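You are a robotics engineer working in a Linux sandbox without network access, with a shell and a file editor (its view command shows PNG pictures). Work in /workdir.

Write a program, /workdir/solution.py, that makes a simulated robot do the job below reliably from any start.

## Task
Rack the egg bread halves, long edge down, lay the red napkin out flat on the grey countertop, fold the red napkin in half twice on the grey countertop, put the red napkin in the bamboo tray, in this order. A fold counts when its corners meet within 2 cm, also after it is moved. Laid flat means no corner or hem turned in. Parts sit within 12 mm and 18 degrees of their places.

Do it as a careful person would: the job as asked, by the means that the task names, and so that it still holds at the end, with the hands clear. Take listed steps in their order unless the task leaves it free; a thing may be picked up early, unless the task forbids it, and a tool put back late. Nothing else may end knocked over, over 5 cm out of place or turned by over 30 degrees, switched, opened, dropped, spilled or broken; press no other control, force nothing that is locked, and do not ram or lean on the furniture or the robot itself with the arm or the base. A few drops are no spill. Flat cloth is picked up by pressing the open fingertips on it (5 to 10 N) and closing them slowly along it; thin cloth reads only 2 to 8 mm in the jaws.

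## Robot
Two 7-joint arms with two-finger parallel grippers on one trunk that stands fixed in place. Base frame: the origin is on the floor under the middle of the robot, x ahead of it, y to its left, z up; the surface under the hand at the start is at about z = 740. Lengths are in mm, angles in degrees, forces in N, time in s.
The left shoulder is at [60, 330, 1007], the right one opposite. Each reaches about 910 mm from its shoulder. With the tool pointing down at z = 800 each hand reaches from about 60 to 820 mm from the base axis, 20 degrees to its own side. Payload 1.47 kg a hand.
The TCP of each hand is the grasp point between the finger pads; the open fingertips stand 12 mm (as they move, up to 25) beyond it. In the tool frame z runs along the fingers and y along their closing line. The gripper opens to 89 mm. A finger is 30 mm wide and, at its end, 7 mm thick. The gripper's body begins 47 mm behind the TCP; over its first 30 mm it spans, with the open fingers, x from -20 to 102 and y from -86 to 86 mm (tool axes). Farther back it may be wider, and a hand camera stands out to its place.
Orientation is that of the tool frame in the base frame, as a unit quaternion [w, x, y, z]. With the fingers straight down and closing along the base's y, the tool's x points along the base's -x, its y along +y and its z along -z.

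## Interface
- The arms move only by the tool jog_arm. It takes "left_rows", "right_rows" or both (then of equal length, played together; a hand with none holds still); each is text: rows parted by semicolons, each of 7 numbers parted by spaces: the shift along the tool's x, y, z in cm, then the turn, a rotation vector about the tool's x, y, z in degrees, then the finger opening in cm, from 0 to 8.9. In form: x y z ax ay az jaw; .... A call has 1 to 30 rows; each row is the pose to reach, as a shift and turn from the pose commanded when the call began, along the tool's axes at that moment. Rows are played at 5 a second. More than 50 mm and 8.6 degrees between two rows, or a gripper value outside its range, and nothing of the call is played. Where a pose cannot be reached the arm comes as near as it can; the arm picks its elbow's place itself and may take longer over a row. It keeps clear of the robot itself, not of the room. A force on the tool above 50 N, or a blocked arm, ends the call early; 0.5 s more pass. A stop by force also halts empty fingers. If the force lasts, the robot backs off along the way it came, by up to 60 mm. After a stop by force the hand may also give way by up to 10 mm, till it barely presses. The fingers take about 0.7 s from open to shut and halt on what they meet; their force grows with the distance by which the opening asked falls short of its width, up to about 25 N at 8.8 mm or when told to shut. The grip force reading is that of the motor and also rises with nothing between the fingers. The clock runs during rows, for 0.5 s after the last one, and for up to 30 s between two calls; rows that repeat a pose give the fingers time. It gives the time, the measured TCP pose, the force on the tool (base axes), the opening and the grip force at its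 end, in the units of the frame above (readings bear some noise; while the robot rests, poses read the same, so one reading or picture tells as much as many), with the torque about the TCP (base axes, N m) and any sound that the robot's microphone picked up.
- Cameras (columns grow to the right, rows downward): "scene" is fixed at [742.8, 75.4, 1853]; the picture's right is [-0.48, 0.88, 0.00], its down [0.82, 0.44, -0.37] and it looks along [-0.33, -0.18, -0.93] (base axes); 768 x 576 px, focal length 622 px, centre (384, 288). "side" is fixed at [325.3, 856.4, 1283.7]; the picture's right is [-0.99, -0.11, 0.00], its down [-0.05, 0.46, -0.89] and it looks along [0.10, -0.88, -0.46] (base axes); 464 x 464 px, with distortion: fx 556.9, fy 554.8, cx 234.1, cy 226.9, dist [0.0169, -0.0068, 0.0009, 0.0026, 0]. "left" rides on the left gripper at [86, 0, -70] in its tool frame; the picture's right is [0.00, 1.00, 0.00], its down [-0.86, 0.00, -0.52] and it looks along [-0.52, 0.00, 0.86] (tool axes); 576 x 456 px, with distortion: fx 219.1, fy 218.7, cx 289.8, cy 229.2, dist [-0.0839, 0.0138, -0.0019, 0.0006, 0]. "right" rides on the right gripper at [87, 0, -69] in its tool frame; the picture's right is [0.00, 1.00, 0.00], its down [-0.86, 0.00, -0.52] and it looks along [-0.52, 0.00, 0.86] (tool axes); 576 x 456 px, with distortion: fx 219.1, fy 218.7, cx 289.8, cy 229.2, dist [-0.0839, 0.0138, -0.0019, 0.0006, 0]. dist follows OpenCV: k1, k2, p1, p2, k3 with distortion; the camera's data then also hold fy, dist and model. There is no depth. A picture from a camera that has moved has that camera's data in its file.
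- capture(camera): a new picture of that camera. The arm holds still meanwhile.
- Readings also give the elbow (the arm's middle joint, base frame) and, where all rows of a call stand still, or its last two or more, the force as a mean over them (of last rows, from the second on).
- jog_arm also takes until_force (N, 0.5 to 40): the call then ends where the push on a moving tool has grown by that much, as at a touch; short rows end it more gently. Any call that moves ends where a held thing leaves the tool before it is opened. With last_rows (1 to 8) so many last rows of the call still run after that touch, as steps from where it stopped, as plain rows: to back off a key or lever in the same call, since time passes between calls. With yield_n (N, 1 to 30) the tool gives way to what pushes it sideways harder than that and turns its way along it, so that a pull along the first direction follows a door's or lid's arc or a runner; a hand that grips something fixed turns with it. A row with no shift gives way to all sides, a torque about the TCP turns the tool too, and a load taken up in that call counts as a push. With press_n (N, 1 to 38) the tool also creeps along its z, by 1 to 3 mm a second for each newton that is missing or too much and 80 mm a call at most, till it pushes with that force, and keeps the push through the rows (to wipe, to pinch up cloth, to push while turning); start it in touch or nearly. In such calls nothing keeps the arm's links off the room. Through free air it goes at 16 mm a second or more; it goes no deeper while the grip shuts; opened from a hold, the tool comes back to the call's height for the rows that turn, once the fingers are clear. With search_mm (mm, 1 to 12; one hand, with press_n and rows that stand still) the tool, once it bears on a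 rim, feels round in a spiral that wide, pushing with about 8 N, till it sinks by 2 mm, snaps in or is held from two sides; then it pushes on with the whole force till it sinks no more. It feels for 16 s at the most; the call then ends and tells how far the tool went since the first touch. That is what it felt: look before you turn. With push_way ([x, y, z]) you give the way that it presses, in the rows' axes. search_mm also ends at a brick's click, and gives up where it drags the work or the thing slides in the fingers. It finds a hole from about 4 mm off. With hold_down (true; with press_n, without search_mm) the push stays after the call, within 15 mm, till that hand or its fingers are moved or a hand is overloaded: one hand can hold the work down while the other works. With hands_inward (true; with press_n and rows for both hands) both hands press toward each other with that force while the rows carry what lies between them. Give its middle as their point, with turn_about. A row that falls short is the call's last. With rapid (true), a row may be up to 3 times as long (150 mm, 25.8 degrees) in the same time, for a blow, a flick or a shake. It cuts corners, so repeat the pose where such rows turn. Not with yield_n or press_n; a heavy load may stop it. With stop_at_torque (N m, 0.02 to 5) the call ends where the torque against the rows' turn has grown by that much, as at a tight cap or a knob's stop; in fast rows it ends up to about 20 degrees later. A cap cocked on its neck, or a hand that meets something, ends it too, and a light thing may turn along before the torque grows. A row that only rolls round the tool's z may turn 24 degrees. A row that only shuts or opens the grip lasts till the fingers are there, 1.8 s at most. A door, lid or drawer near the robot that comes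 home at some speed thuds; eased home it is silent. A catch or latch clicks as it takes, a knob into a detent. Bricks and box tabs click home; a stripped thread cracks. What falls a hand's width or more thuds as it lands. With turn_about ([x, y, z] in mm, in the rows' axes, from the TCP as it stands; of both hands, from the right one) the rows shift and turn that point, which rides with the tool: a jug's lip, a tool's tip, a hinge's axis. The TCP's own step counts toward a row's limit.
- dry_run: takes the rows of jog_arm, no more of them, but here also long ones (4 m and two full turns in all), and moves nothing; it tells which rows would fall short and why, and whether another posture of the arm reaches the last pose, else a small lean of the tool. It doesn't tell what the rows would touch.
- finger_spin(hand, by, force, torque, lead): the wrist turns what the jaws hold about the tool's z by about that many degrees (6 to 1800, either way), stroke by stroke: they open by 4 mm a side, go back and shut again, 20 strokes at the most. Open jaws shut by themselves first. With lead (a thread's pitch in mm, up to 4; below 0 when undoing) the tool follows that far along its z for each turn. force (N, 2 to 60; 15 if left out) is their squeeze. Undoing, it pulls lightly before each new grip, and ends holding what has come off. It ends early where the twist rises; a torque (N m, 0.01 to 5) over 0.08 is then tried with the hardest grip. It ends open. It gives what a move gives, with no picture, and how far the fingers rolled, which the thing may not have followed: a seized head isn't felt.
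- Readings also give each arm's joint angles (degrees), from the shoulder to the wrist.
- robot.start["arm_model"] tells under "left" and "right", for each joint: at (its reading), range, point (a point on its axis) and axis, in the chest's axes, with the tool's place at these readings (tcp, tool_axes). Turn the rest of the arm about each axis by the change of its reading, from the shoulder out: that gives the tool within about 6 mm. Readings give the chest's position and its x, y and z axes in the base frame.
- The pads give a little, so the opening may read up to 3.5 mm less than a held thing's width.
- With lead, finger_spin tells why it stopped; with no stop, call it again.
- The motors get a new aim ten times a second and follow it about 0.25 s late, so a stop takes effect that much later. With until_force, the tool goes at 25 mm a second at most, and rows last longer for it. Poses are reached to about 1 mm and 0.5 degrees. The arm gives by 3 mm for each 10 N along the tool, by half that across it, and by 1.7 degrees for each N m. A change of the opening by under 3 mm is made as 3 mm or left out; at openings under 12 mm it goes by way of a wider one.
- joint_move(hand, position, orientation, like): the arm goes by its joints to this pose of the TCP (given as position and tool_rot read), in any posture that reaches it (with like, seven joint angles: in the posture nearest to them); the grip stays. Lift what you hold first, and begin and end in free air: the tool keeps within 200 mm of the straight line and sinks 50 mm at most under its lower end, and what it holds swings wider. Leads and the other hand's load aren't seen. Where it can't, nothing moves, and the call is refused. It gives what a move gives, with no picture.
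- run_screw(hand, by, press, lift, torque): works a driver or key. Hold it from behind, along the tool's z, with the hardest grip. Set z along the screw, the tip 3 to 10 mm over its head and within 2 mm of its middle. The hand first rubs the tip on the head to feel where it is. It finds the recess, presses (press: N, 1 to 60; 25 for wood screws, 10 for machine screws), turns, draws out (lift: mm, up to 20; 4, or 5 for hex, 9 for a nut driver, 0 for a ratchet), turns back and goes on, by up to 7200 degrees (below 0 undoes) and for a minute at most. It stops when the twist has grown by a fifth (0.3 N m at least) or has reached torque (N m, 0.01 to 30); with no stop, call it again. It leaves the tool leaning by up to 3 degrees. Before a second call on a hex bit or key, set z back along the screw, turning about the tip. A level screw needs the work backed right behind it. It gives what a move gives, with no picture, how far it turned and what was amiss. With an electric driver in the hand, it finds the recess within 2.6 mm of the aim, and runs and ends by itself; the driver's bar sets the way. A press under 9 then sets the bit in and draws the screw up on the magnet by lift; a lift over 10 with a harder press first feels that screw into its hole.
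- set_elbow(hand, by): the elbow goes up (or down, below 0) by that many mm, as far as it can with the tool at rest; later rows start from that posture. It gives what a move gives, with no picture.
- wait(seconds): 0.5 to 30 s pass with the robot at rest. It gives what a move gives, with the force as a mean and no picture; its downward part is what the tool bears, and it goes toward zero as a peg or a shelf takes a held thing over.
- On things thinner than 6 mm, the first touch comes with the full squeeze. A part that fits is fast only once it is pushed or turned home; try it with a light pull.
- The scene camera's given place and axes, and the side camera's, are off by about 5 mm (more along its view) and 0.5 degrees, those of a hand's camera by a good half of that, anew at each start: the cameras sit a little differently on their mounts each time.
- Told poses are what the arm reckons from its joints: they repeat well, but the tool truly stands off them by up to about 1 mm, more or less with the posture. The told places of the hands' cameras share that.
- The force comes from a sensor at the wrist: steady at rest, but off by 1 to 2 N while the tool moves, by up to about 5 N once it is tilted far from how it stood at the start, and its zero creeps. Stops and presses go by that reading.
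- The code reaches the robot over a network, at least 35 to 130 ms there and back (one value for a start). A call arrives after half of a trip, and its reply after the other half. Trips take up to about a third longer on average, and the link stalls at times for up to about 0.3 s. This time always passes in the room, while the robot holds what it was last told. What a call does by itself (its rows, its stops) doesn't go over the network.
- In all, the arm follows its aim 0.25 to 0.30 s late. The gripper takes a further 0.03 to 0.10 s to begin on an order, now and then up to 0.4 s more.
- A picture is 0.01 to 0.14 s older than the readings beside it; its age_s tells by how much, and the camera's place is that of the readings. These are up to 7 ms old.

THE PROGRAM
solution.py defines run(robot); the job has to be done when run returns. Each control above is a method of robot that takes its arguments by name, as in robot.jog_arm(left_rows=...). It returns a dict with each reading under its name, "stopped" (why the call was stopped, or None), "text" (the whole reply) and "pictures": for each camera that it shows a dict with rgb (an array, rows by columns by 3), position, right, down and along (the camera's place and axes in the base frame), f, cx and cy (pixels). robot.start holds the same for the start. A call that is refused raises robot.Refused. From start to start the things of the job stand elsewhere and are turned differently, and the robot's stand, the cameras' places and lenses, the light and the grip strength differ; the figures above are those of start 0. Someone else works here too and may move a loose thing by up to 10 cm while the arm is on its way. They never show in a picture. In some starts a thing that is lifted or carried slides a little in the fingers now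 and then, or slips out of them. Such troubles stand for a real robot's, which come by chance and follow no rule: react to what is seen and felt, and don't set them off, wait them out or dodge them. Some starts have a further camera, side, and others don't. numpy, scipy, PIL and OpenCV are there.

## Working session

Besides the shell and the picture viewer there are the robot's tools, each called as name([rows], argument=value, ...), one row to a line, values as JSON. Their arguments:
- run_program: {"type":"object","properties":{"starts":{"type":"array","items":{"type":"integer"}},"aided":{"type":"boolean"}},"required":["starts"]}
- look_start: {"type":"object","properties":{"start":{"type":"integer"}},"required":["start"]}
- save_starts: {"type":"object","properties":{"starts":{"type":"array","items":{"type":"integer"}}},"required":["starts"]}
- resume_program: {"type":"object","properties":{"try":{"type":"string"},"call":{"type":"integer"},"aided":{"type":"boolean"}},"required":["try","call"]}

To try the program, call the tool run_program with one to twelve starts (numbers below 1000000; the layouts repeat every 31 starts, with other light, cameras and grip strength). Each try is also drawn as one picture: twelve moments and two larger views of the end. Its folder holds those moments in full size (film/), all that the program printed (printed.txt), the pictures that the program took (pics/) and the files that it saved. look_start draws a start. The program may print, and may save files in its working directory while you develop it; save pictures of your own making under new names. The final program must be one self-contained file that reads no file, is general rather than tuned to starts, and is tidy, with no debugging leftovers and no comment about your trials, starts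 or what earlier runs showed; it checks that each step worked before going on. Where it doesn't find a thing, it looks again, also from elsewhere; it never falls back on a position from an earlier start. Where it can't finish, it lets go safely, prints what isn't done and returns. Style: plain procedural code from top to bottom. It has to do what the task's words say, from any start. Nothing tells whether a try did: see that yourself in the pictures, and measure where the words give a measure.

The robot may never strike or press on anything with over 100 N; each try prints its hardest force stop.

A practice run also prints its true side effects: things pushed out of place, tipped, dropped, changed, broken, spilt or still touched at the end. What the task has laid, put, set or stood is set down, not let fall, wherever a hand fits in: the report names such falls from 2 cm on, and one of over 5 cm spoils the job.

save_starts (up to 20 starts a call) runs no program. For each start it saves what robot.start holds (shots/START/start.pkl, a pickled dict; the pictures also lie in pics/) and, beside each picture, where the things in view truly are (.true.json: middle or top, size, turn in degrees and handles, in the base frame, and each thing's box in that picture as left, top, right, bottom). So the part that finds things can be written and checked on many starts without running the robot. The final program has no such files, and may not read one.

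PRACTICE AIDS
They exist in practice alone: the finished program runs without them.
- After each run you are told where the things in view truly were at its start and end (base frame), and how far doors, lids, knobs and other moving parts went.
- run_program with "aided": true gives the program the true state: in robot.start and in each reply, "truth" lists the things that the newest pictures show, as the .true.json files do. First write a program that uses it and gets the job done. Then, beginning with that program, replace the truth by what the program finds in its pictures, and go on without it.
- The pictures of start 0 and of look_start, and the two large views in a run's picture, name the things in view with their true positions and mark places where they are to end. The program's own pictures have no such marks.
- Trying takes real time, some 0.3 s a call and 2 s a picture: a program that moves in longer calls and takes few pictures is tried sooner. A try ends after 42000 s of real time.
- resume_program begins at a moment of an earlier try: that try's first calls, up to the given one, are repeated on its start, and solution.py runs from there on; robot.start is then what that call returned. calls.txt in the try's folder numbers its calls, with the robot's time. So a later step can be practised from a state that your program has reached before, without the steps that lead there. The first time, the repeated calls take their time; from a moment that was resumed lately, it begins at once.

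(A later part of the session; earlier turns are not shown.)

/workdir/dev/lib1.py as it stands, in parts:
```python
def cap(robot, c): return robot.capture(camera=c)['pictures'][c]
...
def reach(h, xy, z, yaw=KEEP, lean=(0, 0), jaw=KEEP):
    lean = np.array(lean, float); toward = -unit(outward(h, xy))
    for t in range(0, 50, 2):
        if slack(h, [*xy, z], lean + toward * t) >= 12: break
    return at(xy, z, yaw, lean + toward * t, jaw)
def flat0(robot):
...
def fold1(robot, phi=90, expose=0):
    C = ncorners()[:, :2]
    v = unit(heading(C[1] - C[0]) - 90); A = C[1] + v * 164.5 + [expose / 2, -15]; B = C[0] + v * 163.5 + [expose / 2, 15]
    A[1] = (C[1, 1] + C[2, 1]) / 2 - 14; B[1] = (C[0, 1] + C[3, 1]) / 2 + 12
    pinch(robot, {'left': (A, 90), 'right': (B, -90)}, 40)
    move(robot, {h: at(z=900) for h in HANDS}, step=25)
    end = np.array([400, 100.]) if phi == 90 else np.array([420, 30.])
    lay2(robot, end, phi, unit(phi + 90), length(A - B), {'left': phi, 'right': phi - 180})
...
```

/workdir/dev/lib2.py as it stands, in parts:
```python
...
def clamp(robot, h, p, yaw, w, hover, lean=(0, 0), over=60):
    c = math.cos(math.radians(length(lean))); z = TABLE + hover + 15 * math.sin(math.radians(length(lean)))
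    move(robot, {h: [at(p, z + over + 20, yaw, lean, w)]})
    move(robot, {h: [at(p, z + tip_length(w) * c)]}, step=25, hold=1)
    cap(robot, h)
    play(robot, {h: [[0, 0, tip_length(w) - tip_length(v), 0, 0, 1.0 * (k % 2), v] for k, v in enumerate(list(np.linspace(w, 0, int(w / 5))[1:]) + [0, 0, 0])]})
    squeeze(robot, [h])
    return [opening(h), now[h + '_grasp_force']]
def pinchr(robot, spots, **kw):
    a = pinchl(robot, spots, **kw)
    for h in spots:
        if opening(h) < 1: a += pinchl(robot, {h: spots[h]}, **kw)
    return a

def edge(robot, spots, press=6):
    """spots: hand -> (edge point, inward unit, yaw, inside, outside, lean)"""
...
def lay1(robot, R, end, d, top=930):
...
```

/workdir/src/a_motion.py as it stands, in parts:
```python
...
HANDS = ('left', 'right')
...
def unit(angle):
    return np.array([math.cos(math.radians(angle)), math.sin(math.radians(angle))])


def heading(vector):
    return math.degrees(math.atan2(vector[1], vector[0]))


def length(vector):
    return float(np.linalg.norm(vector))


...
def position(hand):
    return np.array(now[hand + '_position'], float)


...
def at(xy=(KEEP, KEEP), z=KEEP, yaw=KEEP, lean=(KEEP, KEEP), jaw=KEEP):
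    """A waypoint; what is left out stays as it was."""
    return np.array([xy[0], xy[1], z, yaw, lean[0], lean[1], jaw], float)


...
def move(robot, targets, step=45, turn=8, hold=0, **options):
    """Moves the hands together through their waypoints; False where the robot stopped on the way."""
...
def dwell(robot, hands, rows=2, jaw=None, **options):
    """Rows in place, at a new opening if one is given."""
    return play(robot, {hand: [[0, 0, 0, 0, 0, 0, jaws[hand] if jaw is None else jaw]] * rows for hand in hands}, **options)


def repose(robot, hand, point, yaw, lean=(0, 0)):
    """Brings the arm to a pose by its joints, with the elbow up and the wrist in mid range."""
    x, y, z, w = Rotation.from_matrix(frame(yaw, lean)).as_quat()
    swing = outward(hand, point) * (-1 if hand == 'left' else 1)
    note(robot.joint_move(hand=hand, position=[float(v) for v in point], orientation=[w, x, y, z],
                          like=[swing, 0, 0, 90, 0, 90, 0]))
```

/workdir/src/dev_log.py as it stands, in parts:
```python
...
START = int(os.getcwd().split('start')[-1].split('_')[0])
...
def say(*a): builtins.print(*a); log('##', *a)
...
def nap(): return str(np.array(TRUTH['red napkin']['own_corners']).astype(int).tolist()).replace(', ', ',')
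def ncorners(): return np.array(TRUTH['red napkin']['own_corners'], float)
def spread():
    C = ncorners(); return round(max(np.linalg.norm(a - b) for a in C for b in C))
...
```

View /workdir/view/a.png

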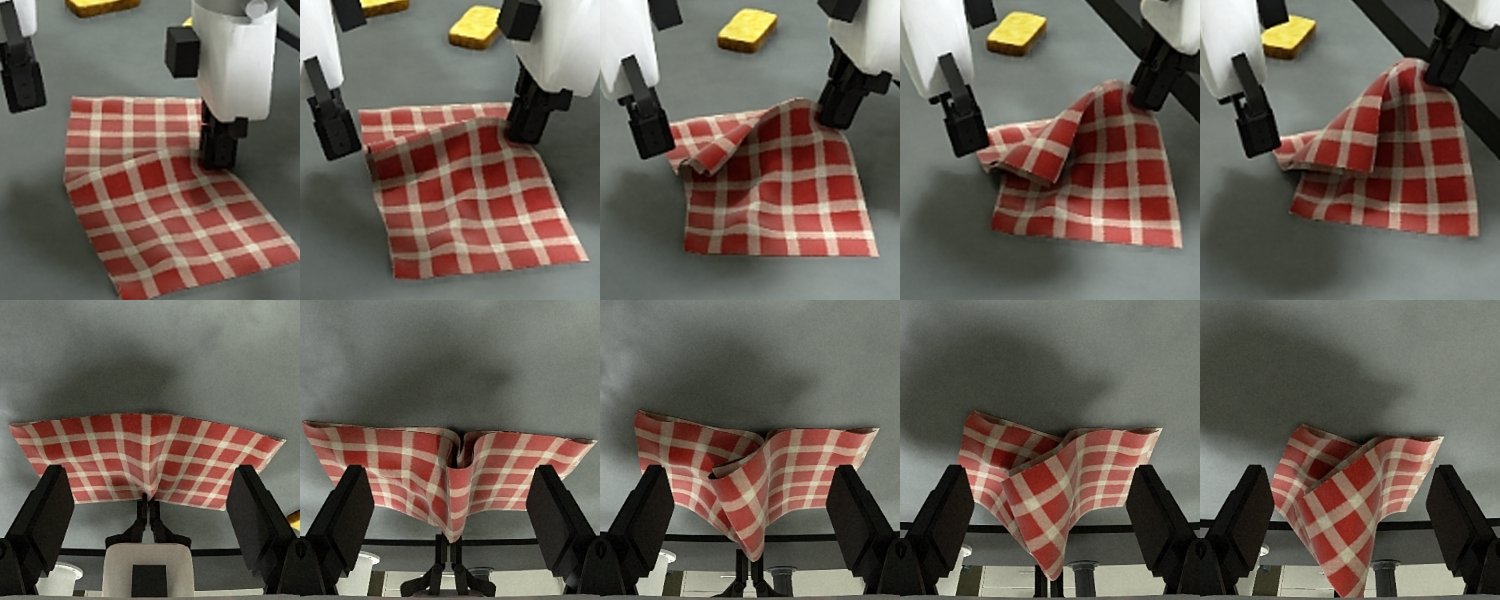

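```bash
cd /workdir; cat > dev/e16.py <<'E'
def main(robot):
    k = START // 31 % 12; R = 'right'; L = 'left'
    flat0(robot); info = ''; a = None
    fold1(robot, 90, 0)
    move(robot, {L: at((420, 300), 900, lean=(0, 0)), R: at((470, 100), 900, 0, (0, 0), 84)})
    cap(robot, R); C = ncorners(); xb = C[:, 0].mean(); x0 = xb - 164
    phi = heading(C[1] + C[2] - C[0] - C[3]) - 90; u = unit(phi); M = C[:, :2].mean(0) - u * 164; y0 = M[1]
    say('fold1', nap())
    Z = np.zeros(2); d = np.array([0, -1. if k % 2 else 1.])
    repose(robot, L, [x0 - 20, y0 + 60, 900], -150)
    wm, zm, lean, drag = [(50, 800, 15, 35), (44, 790, 15, 35), (50, 795, 20, 25)][k // 2 % 3]
    two = k >= 6; s = 120 if two else 88
    move(robot, {R: at((xb + 30, y0), 850, 0, (8, 0)), L: at((x0, y0), 850, -180, (0, 0))})
    a = pinchr(robot, {L: (M + u * 17, phi - 180, wm, Z)})
    move(robot, {L: at(position(L)[:2] - u * drag, zm, lean=-u * lean), R: at((x0 + 150, y0), 850)}, step=10, hold=1)
    cap(robot, 'side'); cap(robot, R); C = ncorners()[:, :2]; info = nap()
    G = position(L)[:2]; phi = heading(C.mean(0) - G); u = unit(phi)
    a += clamp(robot, R, G + u * (s - 12), phi, 44, 6, u * (4 if two else 10), over=50)
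    cap(robot, R); cap(robot, 'side'); info += nap()
    end = np.array([x0 + 50, -50 if d[1] < 0 else 190])
    if two:
        gap = length(position(L) - position(R)); drop = math.degrees(math.asin((position(L)[2] - position(R)[2]) / gap))
        ln = {L: -lean - drop * .6, R: 4 - drop * .6}; sg = {L: -1, R: 1}; dz = {L: gap * math.sin(math.radians(drop * .4)), R: 0}; gap *= math.cos(math.radians(drop * .4))
        yw = {L: -180, R: 0}; X = np.array([1., 0]); mid = (position(L) + position(R))[:2] / 2
        move(robot, {h: at(mid + u * sg[h] * gap / 2, 860 + dz[h], lean=u * ln[h]) for h in HANDS}, step=20)
        W = lambda h, s, z, t: at(end + d * s + X * sg[h] * gap / 2, z + dz[h] * (z - 770) / 160, yw[h], d * t + X * ln[h])
        move(robot, {h: W(h, -260, 930, 0) for h in HANDS}, step=22, turn=5, hold=1)
        cap(robot, 'side'); cap(robot, R); info += nap()
        move(robot, {h: [W(h, s, z, t) for s, z, t in [(-215, 890, 0), (-130, 868, 0), (-25, 785, 20), (0, 778, 20)]] for h in HANDS}, step=22)
        cap(robot, 'side'); dwell(robot, HANDS, 2, jaw=26)
        move(robot, {h: W(h, 45, 825, 20) for h in HANDS}, step=15)
        move(robot, {L: at((300, 300), 950, -90, (0, 0))}); repose(robot, L, [130, 560, 950], 40)
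    else:
        dwell(robot, [L], 2, jaw=26)
        move(robot, {L: [at(position(L)[:2] - [45, 0], zm + 35), at((330, 100), 900, lean=(0, 0))]}, step=25)
        repose(robot, L, [130, 560, 950], 40)
        move(robot, {R: at(z=800, yaw=0, lean=(0, 0))}, step=15)
        info += lay1(robot, R, end, d)
    cap(robot, 'side'); c = np.array(TRUTH['red napkin']['centre'][:2])
    move(robot, {R: reach(R, c + [10, 0], 900, 0, (0, 0), 84)})
    cap(robot, R)
    say('FOLD2', k, a, info, 'spread', spread(), nap())
    if spread() > 40: return
    Q = np.array(TRUTH['red napkin']['corners'])[:, :2]; K = ncorners()[:, :2].mean(0)
    M = max(Q, key=lambda q: length(q - K)); E = max(Q, key=lambda q: q @ d + q[0]); al = unit(heading(E - M)); nr = unit(heading(al) - 90 * d[1]); go = d
    din = (12, 15, 18)[k % 3]
    a = edge(robot, {R: ((M + E) / 2, nr, heading(al), din, 14, Z)})
    cap(robot, R); info = nap(); P = position(R)[:2]
    move(robot, {R: [at(P + go * 10, 812), at(P + go * 60, 812)]}, step=15); cap(robot, 'side'); info += nap()
    move(robot, {R: [at(P + go * 85, 774)]}, step=15)
    dwell(robot, [R], 2, jaw=26)
    move(robot, {R: [at(P + go * 100, 820)]}, step=15)
    c = np.array(TRUTH['red napkin']['centre'][:2]) + go * 30
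    move(robot, {R: reach(R, c + [10, 0], 900, 0, (0, 0), 84)}); cap(robot, R)
    say('MOVED', din, a, 'spread', spread(), nap(), TRUTH['red napkin']['top_z'])
E
cat src/a_motion.py src/dev_log.py dev/lib1.py dev/lib2.py dev/e16.py > solution.py; python3 -c "import ast;ast.parse(open('solution.py').read())"
```

```text
(no output)
```

run_program(starts=[0,31,62,93,124,155,186,217,248,279,310,341], aided=true)

```text
start 0: the program ran to its end; ended at 133 s after 73 calls; force stops 0; side effects: none; picture: runs/023_start0/film.png
truly, at the start (base frame, mm): toast rack middle [685.0, -398.0, 761.0], turned -78.0 degrees; egg bread half middle [324.0, -199.0, 748.0], turned 51.0 degrees; egg bread half middle [438.0, -300.0, 748.0], turned 13.0 degrees; egg bread half middle [690.0, -153.0, 748.0], turned -110.0 degrees; egg bread half middle [582.0, -242.0, 748.0], turned -88.0 degrees; red napkin middle [486.0, -54.0, 755.0], its own corners [[443.0, -83.0, 741.0], [381.0, -41.0, 755.0], [501.0, 114.0, 741.0], [588.0, -142.0, 741.0]], 37% lying open; grey countertop top [548.0, 153.0, 740.0], turned 90.0 degrees; napkin tray top [336.0, -463.0, 745.0], turned -91.0 degrees; bamboo tray middle [336.0, -463.0, 755.0], turned -91.0 degrees
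truly, at the end (base frame, mm): toast rack middle [685.0, -398.0, 761.0], turned -78.0 degrees; egg bread half middle [324.0, -199.0, 748.0], turned 51.0 degrees; egg bread half middle [438.0, -300.0, 748.0], turned 13.0 degrees; egg bread half middle [690.0, -153.0, 748.0], turned -110.0 degrees; egg bread half middle [582.0, -242.0, 748.0], turned -88.0 degrees; red napkin middle [443.0, 203.0, 744.0], its own corners [[530.0, 114.0, 741.0], [504.0, 111.0, 741.0], [515.0, 140.0, 741.0], [528.0, 137.0, 745.0]], 28% lying open; grey countertop top [548.0, 153.0, 740.0], turned 90.0 degrees; napkin tray top [336.0, -463.0, 745.0], turned -91.0 degrees
fold1 [[560,-68,741],[558,264,741],[558,264,742],[560,-66,744]]
FOLD2 0 [1.6, 2.8, 17.1] [[525,-54,741],[530,239,741],[527,232,742],[523,-45,744]][[534,-35,741],[529,226,741],[521,205,745],[520,-13,742]][[518,-46,774],[518,-42,772],[518,-42,794],[525,-75,798]] spread 33 [[548,57,741],[523,52,741],[530,84,742],[529,74,744]]
MOVED 12 [1.6, 1.6] spread 36 [[530,114,741],[504,111,741],[515,140,741],[528,137,745]] 770.0

start 31: the program ran to its end; ended at 125 s after 75 calls; force stops 0; side effects: none; picture: runs/023_start31/film.png
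truly, at the start (base frame, mm): toast rack middle [685.0, -398.0, 761.0], turned -78.0 degrees; egg bread half middle [324.0, -199.0, 748.0], turned 51.0 degrees; egg bread half middle [438.0, -300.0, 748.0], turned 13.0 degrees; egg bread half middle [690.0, -153.0, 748.0], turned -110.0 degrees; egg bread half middle [582.0, -242.0, 748.0], turned -88.0 degrees; red napkin middle [486.0, -54.0, 755.0], its own corners [[443.0, -83.0, 741.0], [381.0, -41.0, 755.0], [501.0, 114.0, 741.0], [588.0, -142.0, 741.0]], 37% lying open; grey countertop top [548.0, 153.0, 740.0], turned 90.0 degrees; napkin tray top [336.0, -463.0, 745.0], turned -91.0 degrees; bamboo tray middle [336.0, -463.0, 755.0], turned -91.0 degrees
truly, at the end (base frame, mm): toast rack middle [685.0, -398.0, 761.0], turned -78.0 degrees; egg bread half middle [324.0, -199.0, 748.0], turned 51.0 degrees; egg bread half middle [438.0, -300.0, 748.0], turned 13.0 degrees; egg bread half middle [690.0, -153.0, 748.0], turned -110.0 degrees; egg bread half middle [582.0, -242.0, 748.0], turned -88.0 degrees; red napkin middle [444.0, -88.0, 743.0], its own corners [[524.0, -8.0, 742.0], [522.0, -5.0, 743.0], [519.0, -5.0, 743.0], [526.0, -22.0, 741.0]], 26% lying open; grey countertop top [548.0, 153.0, 740.0], turned 90.0 degrees; napkin tray top [336.0, -463.0, 745.0], turned -91.0 degrees; bamboo tray middle [336.0, -463.0, 755.0], turned -91.0 degrees
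fold1 [[559,-74,741],[558,258,741],[558,264,744],[559,-69,744]]
FOLD2 1 [2.7, 2.7, 22.0] [[533,-39,741],[534,223,741],[534,228,743],[534,-35,744]][[523,-23,741],[527,210,741],[524,211,742],[524,-18,745]][[530,203,790],[532,217,789],[526,222,789],[528,189,799]] spread 19 [[529,72,742],[526,75,742],[524,76,744],[530,58,741]]
MOVED 15 [4.5, 3.6] spread 18 [[524,-8,742],[522,-5,743],[519,-5,743],[526,-22,741]] 758.0

start 62: the program ran to its end; ended at 134 s after 73 calls; force stops 0; side effects: none; picture: runs/023_start62/film.png
truly, at the start (base frame, mm): toast rack middle [685.0, -398.0, 761.0], turned -78.0 degrees; egg bread half middle [324.0, -199.0, 748.0], turned 51.0 degrees; egg bread half middle [438.0, -300.0, 748.0], turned 13.0 degrees; egg bread half middle [690.0, -153.0, 748.0], turned -110.0 degrees; egg bread half middle [582.0, -242.0, 748.0], turned -88.0 degrees; red napkin middle [486.0, -54.0, 755.0], its own corners [[443.0, -83.0, 741.0], [381.0, -41.0, 755.0], [501.0, 114.0, 741.0], [588.0, -142.0, 741.0]], 37% lying open; grey countertop top [548.0, 153.0, 740.0], turned 90.0 degrees; napkin tray top [336.0, -463.0, 745.0], turned -91.0 degrees; bamboo tray middle [336.0, -463.0, 755.0], turned -91.0 degrees
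truly, at the end (base frame, mm): toast rack middle [685.0, -398.0, 761.0], turned -78.0 degrees; egg bread half middle [324.0, -199.0, 748.0], turned 51.0 degrees; egg bread half middle [438.0, -300.0, 748.0], turned 13.0 degrees; egg bread half middle [690.0, -153.0, 748.0], turned -110.0 degrees; egg bread half middle [582.0, -242.0, 748.0], turned -88.0 degrees; red napkin middle [449.0, 228.0, 743.0], its own corners [[540.0, 161.0, 741.0], [538.0, 161.0, 741.0], [540.0, 171.0, 741.0], [538.0, 165.0, 745.0]], 26% lying open; grey countertop top [548.0, 153.0, 740.0], turned 90.0 degrees; napkin tray top [336.0, -463.0, 745.0], turned -91.0 degrees
fold1 [[555,-74,741],[561,260,741],[560,264,744],[560,-67,743]]
FOLD2 2 [2.9, 3.1, 28.3] [[537,-38,741],[538,227,741],[537,231,744],[540,-31,743]][[531,-19,741],[537,208,741],[534,207,746],[535,-12,745]][[527,-69,788],[538,-63,791],[535,-55,794],[527,-93,795]] spread 10 [[542,76,741],[540,76,741],[542,86,741],[540,79,744]]
MOVED 18 [4.3, 2.9] spread 10 [[540,161,741],[538,161,741],[540,171,741],[538,165,745]] 756.0

start 93: the program ran to its end; ended at 130 s after 75 calls; force stops 0; side effects: none; picture: runs/023_start93/film.png
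truly, at the start (base frame, mm): toast rack middle [686.0, -397.0, 761.0], turned -78.0 degrees; egg bread half middle [324.0, -199.0, 748.0], turned 51.0 degrees; egg bread half middle [438.0, -300.0, 748.0], turned 13.0 degrees; egg bread half middle [690.0, -152.0, 748.0], turned -110.0 degrees; egg bread half middle [582.0, -242.0, 748.0], turned -88.0 degrees; red napkin middle [486.0, -53.0, 755.0], its own corners [[443.0, -82.0, 741.0], [381.0, -41.0, 755.0], [501.0, 114.0, 741.0], [589.0, -141.0, 741.0]], 37% lying open; grey countertop top [548.0, 153.0, 740.0], turned 90.0 degrees; napkin tray top [336.0, -463.0, 745.0], turned -91.0 degrees; bamboo tray middle [336.0, -463.0, 755.0], turned -91.0 degrees
truly, at the end (base frame, mm): toast rack middle [686.0, -397.0, 761.0], turned -78.0 degrees; egg bread half middle [324.0, -199.0, 748.0], turned 51.0 degrees; egg bread half middle [438.0, -300.0, 748.0], turned 13.0 degrees; egg bread half middle [690.0, -152.0, 748.0], turned -110.0 degrees; egg bread half middle [582.0, -242.0, 748.0], turned -88.0 degrees; red napkin middle [454.0, 6.0, 744.0], its own corners [[538.0, 84.0, 741.0], [537.0, 86.0, 741.0], [539.0, 70.0, 743.0], [548.0, 53.0, 741.0]], 27% lying open; grey countertop top [548.0, 153.0, 740.0], turned 90.0 degrees; napkin tray top [336.0, -463.0, 745.0], turned -91.0 degrees
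fold1 [[557,-71,741],[558,263,741],[560,266,741],[558,-64,744]]
FOLD2 3 [2.9, 2.9, 19.1] [[533,-46,741],[533,236,741],[533,237,741],[533,-40,744]][[531,-32,741],[535,224,741],[538,213,741],[531,-20,743]][[529,214,773],[531,217,772],[532,220,787],[525,204,791]] spread 36 [[539,85,741],[537,87,741],[538,74,743],[548,53,741]]
MOVED 12 [0.0, 0.0] spread 35 [[538,84,741],[537,86,741],[539,70,743],[548,53,741]] 760.0

start 124: the program ran to its end; ended at 116 s after 61 calls; force stops 0; side effects: none; picture: runs/023_start124/film.png
truly, at the start (base frame, mm): toast rack middle [685.0, -398.0, 761.0], turned -78.0 degrees; egg bread half middle [324.0, -199.0, 748.0], turned 51.0 degrees; egg bread half middle [438.0, -300.0, 748.0], turned 13.0 degrees; egg bread half middle [690.0, -153.0, 748.0], turned -110.0 degrees; egg bread half middle [582.0, -242.0, 748.0], turned -88.0 degrees; red napkin middle [486.0, -54.0, 755.0], its own corners [[443.0, -83.0, 741.0], [381.0, -41.0, 755.0], [501.0, 114.0, 741.0], [588.0, -142.0, 741.0]], 37% lying open; grey countertop top [548.0, 153.0, 740.0], turned 90.0 degrees; napkin tray top [336.0, -463.0, 745.0], turned -91.0 degrees; bamboo tray middle [336.0, -463.0, 755.0], turned -91.0 degrees
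truly, at the end (base frame, mm): toast rack middle [685.0, -398.0, 761.0], turned -78.0 degrees; egg bread half middle [324.0, -199.0, 748.0], turned 51.0 degrees; egg bread half middle [438.0, -300.0, 748.0], turned 13.0 degrees; egg bread half middle [690.0, -153.0, 748.0], turned -110.0 degrees; egg bread half middle [582.0, -242.0, 748.0], turned -88.0 degrees; red napkin middle [444.0, 124.0, 745.0], its own corners [[525.0, 34.0, 741.0], [518.0, 35.0, 741.0], [528.0, 75.0, 741.0], [515.0, 53.0, 745.0]], 26% lying open; grey countertop top [548.0, 153.0, 740.0], turned 90.0 degrees; napkin tray top [336.0, -463.0, 745.0], turned -91.0 degrees
fold1 [[558,-70,741],[558,262,741],[561,264,746],[558,-67,745]]
FOLD2 4 [2.0, 2.3, 27.8] [[531,-60,741],[534,248,741],[534,243,747],[531,-52,745]][[527,-53,741],[533,244,741],[537,220,753],[524,-32,744]][[518,-75,754],[516,-67,752],[514,-55,776],[507,-82,773]] spread 41 [[525,34,741],[518,35,741],[528,75,741],[515,53,745]]

start 155: the program ran to its end; ended at 120 s after 73 calls; force stops 0; side effects: none; picture: runs/023_start155/film.png
truly, at the start (base frame, mm): toast rack middle [686.0, -397.0, 761.0], turned -78.0 degrees; egg bread half middle [324.0, -199.0, 748.0], turned 51.0 degrees; egg bread half middle [438.0, -300.0, 748.0], turned 13.0 degrees; egg bread half middle [690.0, -152.0, 748.0], turned -110.0 degrees; egg bread half middle [582.0, -242.0, 748.0], turned -88.0 degrees; red napkin middle [486.0, -53.0, 755.0], its own corners [[443.0, -82.0, 741.0], [381.0, -41.0, 755.0], [501.0, 114.0, 741.0], [589.0, -141.0, 741.0]], 37% lying open; grey countertop top [548.0, 153.0, 740.0], turned 90.0 degrees; napkin tray top [336.0, -463.0, 745.0], turned -91.0 degrees; bamboo tray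 middle [336.0, -463.0, 755.0], turned -91.0 degrees
truly, at the end (base frame, mm): toast rack middle [686.0, -397.0, 761.0], turned -78.0 degrees; egg bread half middle [324.0, -199.0, 748.0], turned 51.0 degrees; egg bread half middle [438.0, -300.0, 748.0], turned 13.0 degrees; egg bread half middle [690.0, -152.0, 748.0], turned -110.0 degrees; egg bread half middle [582.0, -242.0, 748.0], turned -88.0 degrees; red napkin middle [449.0, -89.0, 743.0], its own corners [[530.0, -10.0, 741.0], [529.0, -9.0, 742.0], [527.0, -11.0, 743.0], [534.0, -30.0, 741.0]], 26% lying open; grey countertop top [548.0, 153.0, 740.0], turned 90.0 degrees; napkin tray top [336.0, -463.0, 745.0], turned -91.0 degrees; bamboo tray middle [336.0, -463.0, 755.0], turned -91.0 degrees
fold1 [[558,-70,741],[561,263,741],[561,267,741],[558,-64,743]]
FOLD2 5 [2.7, 2.7, 27.3] [[537,-46,741],[542,234,741],[541,236,741],[537,-40,743]][[533,-23,741],[541,213,741],[539,209,742],[533,-17,743]][[532,212,787],[532,220,787],[524,227,789],[531,197,794]] spread 21 [[529,76,742],[529,76,742],[525,74,743],[534,56,741]]
MOVED 18 [3.5, 3.5] spread 22 [[530,-10,741],[529,-9,742],[527,-11,743],[534,-30,741]] 758.0

start 186: the program ran to its end; ended at 130 s after 72 calls; force stops 0; side effects: none; picture: runs/023_start186/film.png
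truly, at the start (base frame, mm): toast rack middle [686.0, -397.0, 761.0], turned -78.0 degrees; egg bread half middle [324.0, -199.0, 748.0], turned 51.0 degrees; egg bread half middle [438.0, -300.0, 748.0], turned 13.0 degrees; egg bread half middle [690.0, -152.0, 748.0], turned -110.0 degrees; egg bread half middle [582.0, -242.0, 748.0], turned -88.0 degrees; red napkin middle [486.0, -53.0, 755.0], its own corners [[443.0, -82.0, 741.0], [381.0, -41.0, 755.0], [501.0, 114.0, 741.0], [589.0, -141.0, 741.0]], 37% lying open; grey countertop top [548.0, 153.0, 740.0], turned 90.0 degrees; napkin tray top [336.0, -463.0, 745.0], turned -91.0 degrees; bamboo tray middle [336.0, -463.0, 755.0], turned -91.0 degrees
truly, at the end (base frame, mm): toast rack middle [686.0, -397.0, 761.0], turned -78.0 degrees; egg bread half middle [324.0, -199.0, 748.0], turned 51.0 degrees; egg bread half middle [438.0, -300.0, 748.0], turned 13.0 degrees; egg bread half middle [690.0, -152.0, 748.0], turned -110.0 degrees; egg bread half middle [582.0, -242.0, 748.0], turned -88.0 degrees; red napkin middle [472.0, 211.0, 743.0], its own corners [[562.0, 138.0, 741.0], [555.0, 136.0, 741.0], [555.0, 147.0, 741.0], [557.0, 142.0, 744.0]], 26% lying open; grey countertop top [548.0, 153.0, 740.0], turned 90.0 degrees; napkin tray top [336.0, -463.0, 745.0], turned -91.0 degrees
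fold1 [[560,-70,741],[560,261,741],[559,267,741],[560,-67,745]]
FOLD2 6 [3.1, 2.8, 19.8] [[533,-39,741],[536,224,741],[535,227,741],[533,-36,745]][[531,-18,741],[536,210,741],[535,206,743],[531,-14,744]][[561,-72,789],[558,-73,786],[554,-62,790],[559,-82,794]] spread 13 [[571,62,741],[563,60,741],[562,71,741],[566,65,744]]
MOVED 12 [4.0, 4.0] spread 11 [[562,138,741],[555,136,741],[555,147,741],[557,142,744]] 756.0

start 217: the program ran to its end; ended at 109 s after 59 calls; force stops 0; side effects: none; picture: runs/023_start217/film.png
truly, at the start (base frame, mm): toast rack middle [685.0, -398.0, 761.0], turned -78.0 degrees; egg bread half middle [324.0, -199.0, 748.0], turned 51.0 degrees; egg bread half middle [438.0, -300.0, 748.0], turned 13.0 degrees; egg bread half middle [690.0, -153.0, 748.0], turned -110.0 degrees; egg bread half middle [582.0, -242.0, 748.0], turned -88.0 degrees; red napkin middle [486.0, -54.0, 755.0], its own corners [[443.0, -83.0, 741.0], [381.0, -41.0, 755.0], [501.0, 114.0, 741.0], [588.0, -142.0, 741.0]], 37% lying open; grey countertop top [548.0, 153.0, 740.0], turned 90.0 degrees; napkin tray top [336.0, -463.0, 745.0], turned -91.0 degrees; bamboo tray middle [336.0, -463.0, 755.0], turned -91.0 degrees
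truly, at the end (base frame, mm): toast rack middle [685.0, -398.0, 761.0], turned -78.0 degrees; egg bread half middle [324.0, -199.0, 748.0], turned 51.0 degrees; egg bread half middle [438.0, -300.0, 748.0], turned 13.0 degrees; egg bread half middle [690.0, -153.0, 748.0], turned -110.0 degrees; egg bread half middle [582.0, -242.0, 748.0], turned -88.0 degrees; red napkin middle [461.0, 18.0, 745.0], its own corners [[538.0, 92.0, 741.0], [522.0, 127.0, 741.0], [548.0, 88.0, 742.0], [545.0, 73.0, 741.0]], 27% lying open; grey countertop top [548.0, 153.0, 740.0], turned 90.0 degrees; napkin tray top [336.0, -463.0, 745.0], turned -91.0 degrees
fold1 [[549,-82,741],[559,248,741],[558,256,741],[557,-73,743]]
FOLD2 7 [2.1, 2.9, 26.8] [[508,-71,741],[518,236,741],[515,240,741],[515,-60,744]][[524,-46,741],[519,234,741],[530,215,741],[525,-29,743]][[537,208,768],[498,221,741],[522,219,769],[540,200,781]] spread 59 [[538,92,741],[522,127,741],[548,88,742],[545,73,741]]

start 248: the program ran to its end; ended at 135 s after 72 calls; force stops 0; side effects: none; picture: runs/023_start248/film.png
truly, at the start (base frame, mm): toast rack middle [685.0, -398.0, 761.0], turned -78.0 degrees; egg bread half middle [324.0, -199.0, 748.0], turned 51.0 degrees; egg bread half middle [438.0, -300.0, 748.0], turned 13.0 degrees; egg bread half middle [690.0, -153.0, 748.0], turned -110.0 degrees; egg bread half middle [582.0, -242.0, 748.0], turned -88.0 degrees; red napkin middle [486.0, -54.0, 755.0], its own corners [[443.0, -83.0, 741.0], [381.0, -41.0, 755.0], [501.0, 114.0, 741.0], [588.0, -142.0, 741.0]], 37% lying open; grey countertop top [548.0, 153.0, 740.0], turned 90.0 degrees; napkin tray top [336.0, -463.0, 745.0], turned -91.0 degrees; bamboo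 tray middle [336.0, -463.0, 755.0], turned -91.0 degrees
truly, at the end (base frame, mm): toast rack middle [685.0, -398.0, 761.0], turned -78.0 degrees; egg bread half middle [324.0, -199.0, 748.0], turned 51.0 degrees; egg bread half middle [438.0, -300.0, 748.0], turned 13.0 degrees; egg bread half middle [690.0, -153.0, 748.0], turned -110.0 degrees; egg bread half middle [582.0, -242.0, 748.0], turned -88.0 degrees; red napkin middle [463.0, 180.0, 744.0], its own corners [[533.0, 83.0, 741.0], [531.0, 85.0, 741.0], [544.0, 114.0, 741.0], [537.0, 108.0, 749.0]], 27% lying open; grey countertop top [548.0, 153.0, 740.0], turned 90.0 degrees; napkin tray top [336.0, -463.0, 745.0], turned -91.0 degrees
fold1 [[559,-67,741],[559,264,741],[560,267,741],[556,-65,748]]
FOLD2 8 [2.0, 2.5, 22.7] [[524,-53,741],[519,256,741],[516,255,742],[521,-49,748]][[526,-47,741],[522,252,741],[528,230,741],[525,-31,748]][[533,-78,751],[538,-63,750],[540,-63,772],[537,-79,770]] spread 37 [[541,12,741],[538,17,741],[550,48,741],[542,30,750]]
MOVED 18 [3.9, 2.0] spread 33 [[533,83,741],[531,85,741],[544,114,741],[537,108,749]] 762.0

start 279: the program ran to its end; ended at 126 s after 72 calls; force stops 0; side effects: none; picture: runs/023_start279/film.png
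truly, at the start (base frame, mm): toast rack middle [686.0, -397.0, 761.0], turned -78.0 degrees; egg bread half middle [324.0, -199.0, 748.0], turned 51.0 degrees; egg bread half middle [438.0, -300.0, 748.0], turned 13.0 degrees; egg bread half middle [690.0, -152.0, 748.0], turned -110.0 degrees; egg bread half middle [582.0, -242.0, 748.0], turned -88.0 degrees; red napkin middle [486.0, -53.0, 755.0], its own corners [[443.0, -82.0, 741.0], [381.0, -41.0, 755.0], [501.0, 114.0, 741.0], [589.0, -141.0, 741.0]], 37% lying open; grey countertop top [548.0, 153.0, 740.0], turned 90.0 degrees; napkin tray top [336.0, -463.0, 745.0], turned -91.0 degrees; bamboo tray middle [336.0, -463.0, 755.0], turned -91.0 degrees
truly, at the end (base frame, mm): toast rack middle [686.0, -397.0, 761.0], turned -78.0 degrees; egg bread half middle [324.0, -199.0, 748.0], turned 51.0 degrees; egg bread half middle [438.0, -300.0, 748.0], turned 13.0 degrees; egg bread half middle [690.0, -152.0, 748.0], turned -110.0 degrees; egg bread half middle [582.0, -242.0, 748.0], turned -88.0 degrees; red napkin middle [472.0, -83.0, 743.0], its own corners [[561.0, -16.0, 742.0], [563.0, -15.0, 743.0], [560.0, -13.0, 744.0], [561.0, -25.0, 742.0]], 26% lying open; grey countertop top [548.0, 153.0, 740.0], turned 90.0 degrees; napkin tray top [336.0, -463.0, 745.0], turned -91.0 degrees; bamboo tray middle [336.0, -463.0, 755.0], turned -91.0 degrees
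fold1 [[557,-75,741],[560,256,741],[559,262,741],[559,-70,744]]
FOLD2 9 [2.8, 3.6, 28.5] [[538,-40,741],[536,224,741],[533,229,741],[539,-34,744]][[539,-15,741],[541,206,741],[538,206,742],[540,-10,744]][[558,215,788],[557,216,787],[554,217,787],[554,207,792]] spread 13 [[569,64,743],[571,64,744],[569,67,744],[569,54,742]]
MOVED 12 [4.0, 4.0] spread 12 [[561,-16,742],[563,-15,743],[560,-13,744],[561,-25,742]] 757.0

start 310: the program ran to its end; ended at 111 s after 61 calls; force stops 0; side effects: none; picture: runs/023_start310/film.png
truly, at the start (base frame, mm): toast rack middle [685.0, -398.0, 761.0], turned -78.0 degrees; egg bread half middle [324.0, -199.0, 748.0], turned 51.0 degrees; egg bread half middle [438.0, -300.0, 748.0], turned 13.0 degrees; egg bread half middle [690.0, -153.0, 748.0], turned -110.0 degrees; egg bread half middle [582.0, -242.0, 748.0], turned -88.0 degrees; red napkin middle [486.0, -54.0, 755.0], its own corners [[443.0, -83.0, 741.0], [381.0, -41.0, 755.0], [501.0, 114.0, 741.0], [588.0, -142.0, 741.0]], 37% lying open; grey countertop top [548.0, 153.0, 740.0], turned 90.0 degrees; napkin tray top [336.0, -463.0, 745.0], turned -91.0 degrees; bamboo tray middle [336.0, -463.0, 755.0], turned -91.0 degrees
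truly, at the end (base frame, mm): toast rack middle [685.0, -398.0, 761.0], turned -78.0 degrees; egg bread half middle [324.0, -199.0, 748.0], turned 51.0 degrees; egg bread half middle [438.0, -300.0, 748.0], turned 13.0 degrees; egg bread half middle [690.0, -153.0, 748.0], turned -110.0 degrees; egg bread half middle [582.0, -242.0, 748.0], turned -88.0 degrees; red napkin middle [464.0, 132.0, 745.0], its own corners [[580.0, 88.0, 742.0], [479.0, 64.0, 742.0], [568.0, 89.0, 743.0], [477.0, 41.0, 748.0]], 30% lying open; grey countertop top [548.0, 153.0, 740.0], turned 90.0 degrees; napkin tray top [336.0, -463.0, 745.0], turned -91.0 degrees
fold1 [[591,-26,741],[499,254,741],[577,237,741],[511,-86,741]]
FOLD2 10 [2.0, 12.0, 26.9] [[576,-13,741],[486,236,741],[552,214,741],[470,-62,741]][[574,2,741],[487,221,742],[553,196,741],[476,-47,741]][[559,-80,795],[510,-42,750],[555,-56,801],[455,-75,770]] spread 113 [[580,88,742],[479,64,742],[568,89,743],[477,41,748]]

start 341: the program ran to its end; ended at 128 s after 72 calls; force stops 0; side effects: none; picture: runs/023_start341/film.png
truly, at the start (base frame, mm): toast rack middle [685.0, -398.0, 761.0], turned -78.0 degrees; egg bread half middle [324.0, -199.0, 748.0], turned 51.0 degrees; egg bread half middle [438.0, -300.0, 748.0], turned 13.0 degrees; egg bread half middle [690.0, -153.0, 748.0], turned -110.0 degrees; egg bread half middle [582.0, -242.0, 748.0], turned -88.0 degrees; red napkin middle [486.0, -54.0, 755.0], its own corners [[443.0, -83.0, 741.0], [381.0, -41.0, 755.0], [501.0, 114.0, 741.0], [588.0, -142.0, 741.0]], 37% lying open; grey countertop top [548.0, 153.0, 740.0], turned 90.0 degrees; napkin tray top [336.0, -463.0, 745.0], turned -91.0 degrees; bamboo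 tray middle [336.0, -463.0, 755.0], turned -91.0 degrees
truly, at the end (base frame, mm): toast rack middle [685.0, -398.0, 761.0], turned -78.0 degrees; egg bread half middle [324.0, -199.0, 748.0], turned 51.0 degrees; egg bread half middle [438.0, -300.0, 748.0], turned 13.0 degrees; egg bread half middle [690.0, -153.0, 748.0], turned -110.0 degrees; egg bread half middle [582.0, -242.0, 748.0], turned -88.0 degrees; red napkin middle [469.0, -71.0, 743.0], its own corners [[551.0, 7.0, 741.0], [551.0, 9.0, 742.0], [546.0, 3.0, 743.0], [554.0, -12.0, 742.0]], 26% lying open; grey countertop top [548.0, 153.0, 740.0], turned 90.0 degrees; napkin tray top [336.0, -463.0, 745.0], turned -91.0 degrees; bamboo tray middle [336.0, -463.0, 755.0], turned -91.0 degrees
fold1 [[559,-70,741],[558,262,741],[556,264,741],[560,-66,744]]
FOLD2 11 [2.9, 2.9, 21.2] [[538,-46,741],[540,231,741],[537,231,742],[539,-41,744]][[540,-31,741],[542,223,741],[537,218,742],[541,-14,742]][[543,204,771],[543,212,771],[537,215,780],[549,197,790]] spread 21 [[553,87,741],[553,89,742],[548,82,743],[556,68,742]]
MOVED 18 [3.6, 3.6] spread 21 [[551,7,741],[551,9,742],[546,3,743],[554,-12,742]] 758.0
```

```bash
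cd /workdir; ls; ls src dev tools; wc -l src/* dev/lib*.py dev/e16.py; cat src/a_motion.py
```

```text
__pycache__
dev
pics
runs
shots
solution.py
src
start0
tools
view
dev:
base0.py
e1.py
e10.py
e11.py
e12.py
e13.py
e14.py
e15.py
e16.py
e2.py
e3.py
e4.py
e5.py
e6.py
e7.py
e8.py
e9.py
lib1.py
lib2.py

src:
a_motion.py
dev_log.py

tools:
crop.py
m.sh
mont.py
p.sh
vis.py
z.py
  189 src/a_motion.py
   46 src/dev_log.py
   67 dev/lib1.py
   62 dev/lib2.py
   55 dev/e16.py
  419 total
import math

import cv2
import numpy as np
from scipy import ndimage
from scipy.optimize import least_squares
from scipy.spatial.transform import Rotation

HANDS = ('left', 'right')
TABLE = 740.0
KEEP = float('nan')

now = {}
jaws = {}


class Trouble(Exception):
    """A step could not be done."""


# ---------------------------------------------------------------- geometry

def wrap(angle, period=360.0):
    return (angle + period / 2) % period - period / 2


def unit(angle):
    return np.array([math.cos(math.radians(angle)), math.sin(math.radians(angle))])


def heading(vector):
    return math.degrees(math.atan2(vector[1], vector[0]))


def length(vector):
    return float(np.linalg.norm(vector))


def frame(yaw, lean=(0, 0)):
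    """Tool axes: fingers down, camera toward yaw, then the wrist leant along lean (degrees)."""
    c, s = unit(yaw)
    upright = np.array([[c, s, 0], [s, -c, 0], [0, 0, -1]])
    return Rotation.from_rotvec([-lean[1], lean[0], 0], degrees=True).as_matrix() @ upright


def yaw_and_lean(axes):
    back = -axes[:, 2]
    tilt = math.degrees(math.atan2(length(back[:2]), back[2]))
    lean = back[:2] * tilt / max(length(back[:2]), 1e-9)
    upright = Rotation.from_rotvec([lean[1], -lean[0], 0], degrees=True).as_matrix() @ axes
    return heading(upright[:, 0]), lean


def tip_length(opening):
    """How far the fingertips stand beyond the TCP."""
    return math.sqrt(55 ** 2 - (opening / 2 - 8.5) ** 2) - 29.7


def shoulder(hand):
    return np.array(now['chest position']) + now['arm_model'][hand]['point'][0]


def slack(hand, point, lean=(0, 0)):
    """Reach that the arm has to spare at this pose (mm)."""
    along = frame(0, lean)[:, 2]
    wrist = np.asarray(point, float) - 247 * along - shoulder(hand)
    axial = wrist @ along
    return 649 - math.hypot(axial, length(wrist - axial * along) - 76)


def outward(hand, point):
    return heading(np.asarray(point)[:2] - shoulder(hand)[:2])


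def easy_yaw(hand, point, yaw):
    """Of the two yaws with the same closing line, the one farther from the wrist's stop."""
    base = outward(hand, point)
    return base + wrap(yaw - base, 180)


def reach_lean(hand, point, spare=25):
    """The least lean toward the shoulder that brings the point within reach."""
    toward = -unit(outward(hand, point))
    for tilt in range(0, 60, 2):
        if slack(hand, point, toward * tilt) >= spare:
            break
    return toward * tilt


# ---------------------------------------------------------------- motion

def note(reply):
    now.update({key: value for key, value in reply.items() if key != 'pictures' and value is not None})
    now['stopped'] = reply.get('stopped')
    return reply


def position(hand):
    return np.array(now[hand + '_position'], float)


def axes_of(hand):
    w, x, y, z = now[hand + '_tool_rot']
    return Rotation.from_quat([x, y, z, w]).as_matrix()


def opening(hand):
    return now[hand + '_opening']


def force(hand):
    return np.array(now[hand + '_force'], float)


def at(xy=(KEEP, KEEP), z=KEEP, yaw=KEEP, lean=(KEEP, KEEP), jaw=KEEP):
    """A waypoint; what is left out stays as it was."""
    return np.array([xy[0], xy[1], z, yaw, lean[0], lean[1], jaw], float)


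def here(hand):
    yaw, lean = yaw_and_lean(axes_of(hand))
    point = position(hand)
    return at(point, point[2], yaw, lean, jaws[hand])


def play(robot, rows, **options):
    """Plays rows (mm and degrees, in tool axes) for one hand or both."""
    text = {hand + '_rows': '; '.join(' '.join(f'{v:.3f}' for v in np.multiply(row, [.1, .1, .1, 1, 1, 1, .1]))
                                     for row in rows[hand]) for hand in rows}
    note(robot.jog_arm(**text, **options))
    for hand in rows:
        jaws[hand] = rows[hand][-1][6]
    return not now['stopped']


def waypoints(hand, targets):
    """Fills in a hand's waypoints, with yaws that keep the wrist off its stop."""
    path = [here(hand)]
    base = outward(hand, path[0][:2])
    roll = now[hand + '_joint angles'][6] * (1 if hand == 'left' else -1)
    path[0][3] = base + roll + wrap(path[0][3] - base - roll)
    for target in targets:
        point = np.where(np.isnan(target), path[-1], target)
        if not np.isnan(target[3]):
            base = outward(hand, point[:2])
            near = path[-1][3] + wrap(point[3] - path[-1][3])
            point[3] = near if abs(near - base) < 185 else base + wrap(point[3] - base)
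        path.append(point)
    return path


def move(robot, targets, step=45, turn=8, hold=0, **options):
    """Moves the hands together through their waypoints; False where the robot stopped on the way."""
    paths = {hand: waypoints(hand, np.atleast_2d(points)) for hand, points in targets.items()}
    poses = {hand: [] for hand in paths}
    for leg in range(len(next(iter(paths.values()))) - 1):
        spans = {hand: path[leg + 1] - path[leg] for hand, path in paths.items()}
        count = max(max(math.ceil(length(span[:3]) / step), math.ceil((abs(span[3]) + length(span[4:6])) / turn), 1)
                    for span in spans.values())
        for hand, path in paths.items():
            poses[hand] += [path[leg] + spans[hand] * k / count for k in range(1, count + 1)]
    for hand in poses:
        poses[hand] += [poses[hand][-1]] * hold
    for first in range(0, len(next(iter(poses.values()))), 30):
        rows = {}
        for hand in poses:
            start, axes = position(hand), axes_of(hand)
            rows[hand] = [[*(axes.T @ (pose[:3] - start)),
                           *Rotation.from_matrix(axes.T @ frame(pose[3], pose[4:6])).as_rotvec(degrees=True), pose[6]]
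                          for pose in poses[hand][first:first + 30]]
        try:
            if not play(robot, rows, **options):
                return False
        except robot.Refused:
            return False
    return all(length(position(hand) - paths[hand][-1][:3]) < 12 for hand in paths)


def dwell(robot, hands, rows=2, jaw=None, **options):
    """Rows in place, at a new opening if one is given."""
    return play(robot, {hand: [[0, 0, 0, 0, 0, 0, jaws[hand] if jaw is None else jaw]] * rows for hand in hands}, **options)


def repose(robot, hand, point, yaw, lean=(0, 0)):
    """Brings the arm to a pose by its joints, with the elbow up and the wrist in mid range."""
    x, y, z, w = Rotation.from_matrix(frame(yaw, lean)).as_quat()
    swing = outward(hand, point) * (-1 if hand == 'left' else 1)
    note(robot.joint_move(hand=hand, position=[float(v) for v in point], orientation=[w, x, y, z],
                          like=[swing, 0, 0, 90, 0, 90, 0]))
```

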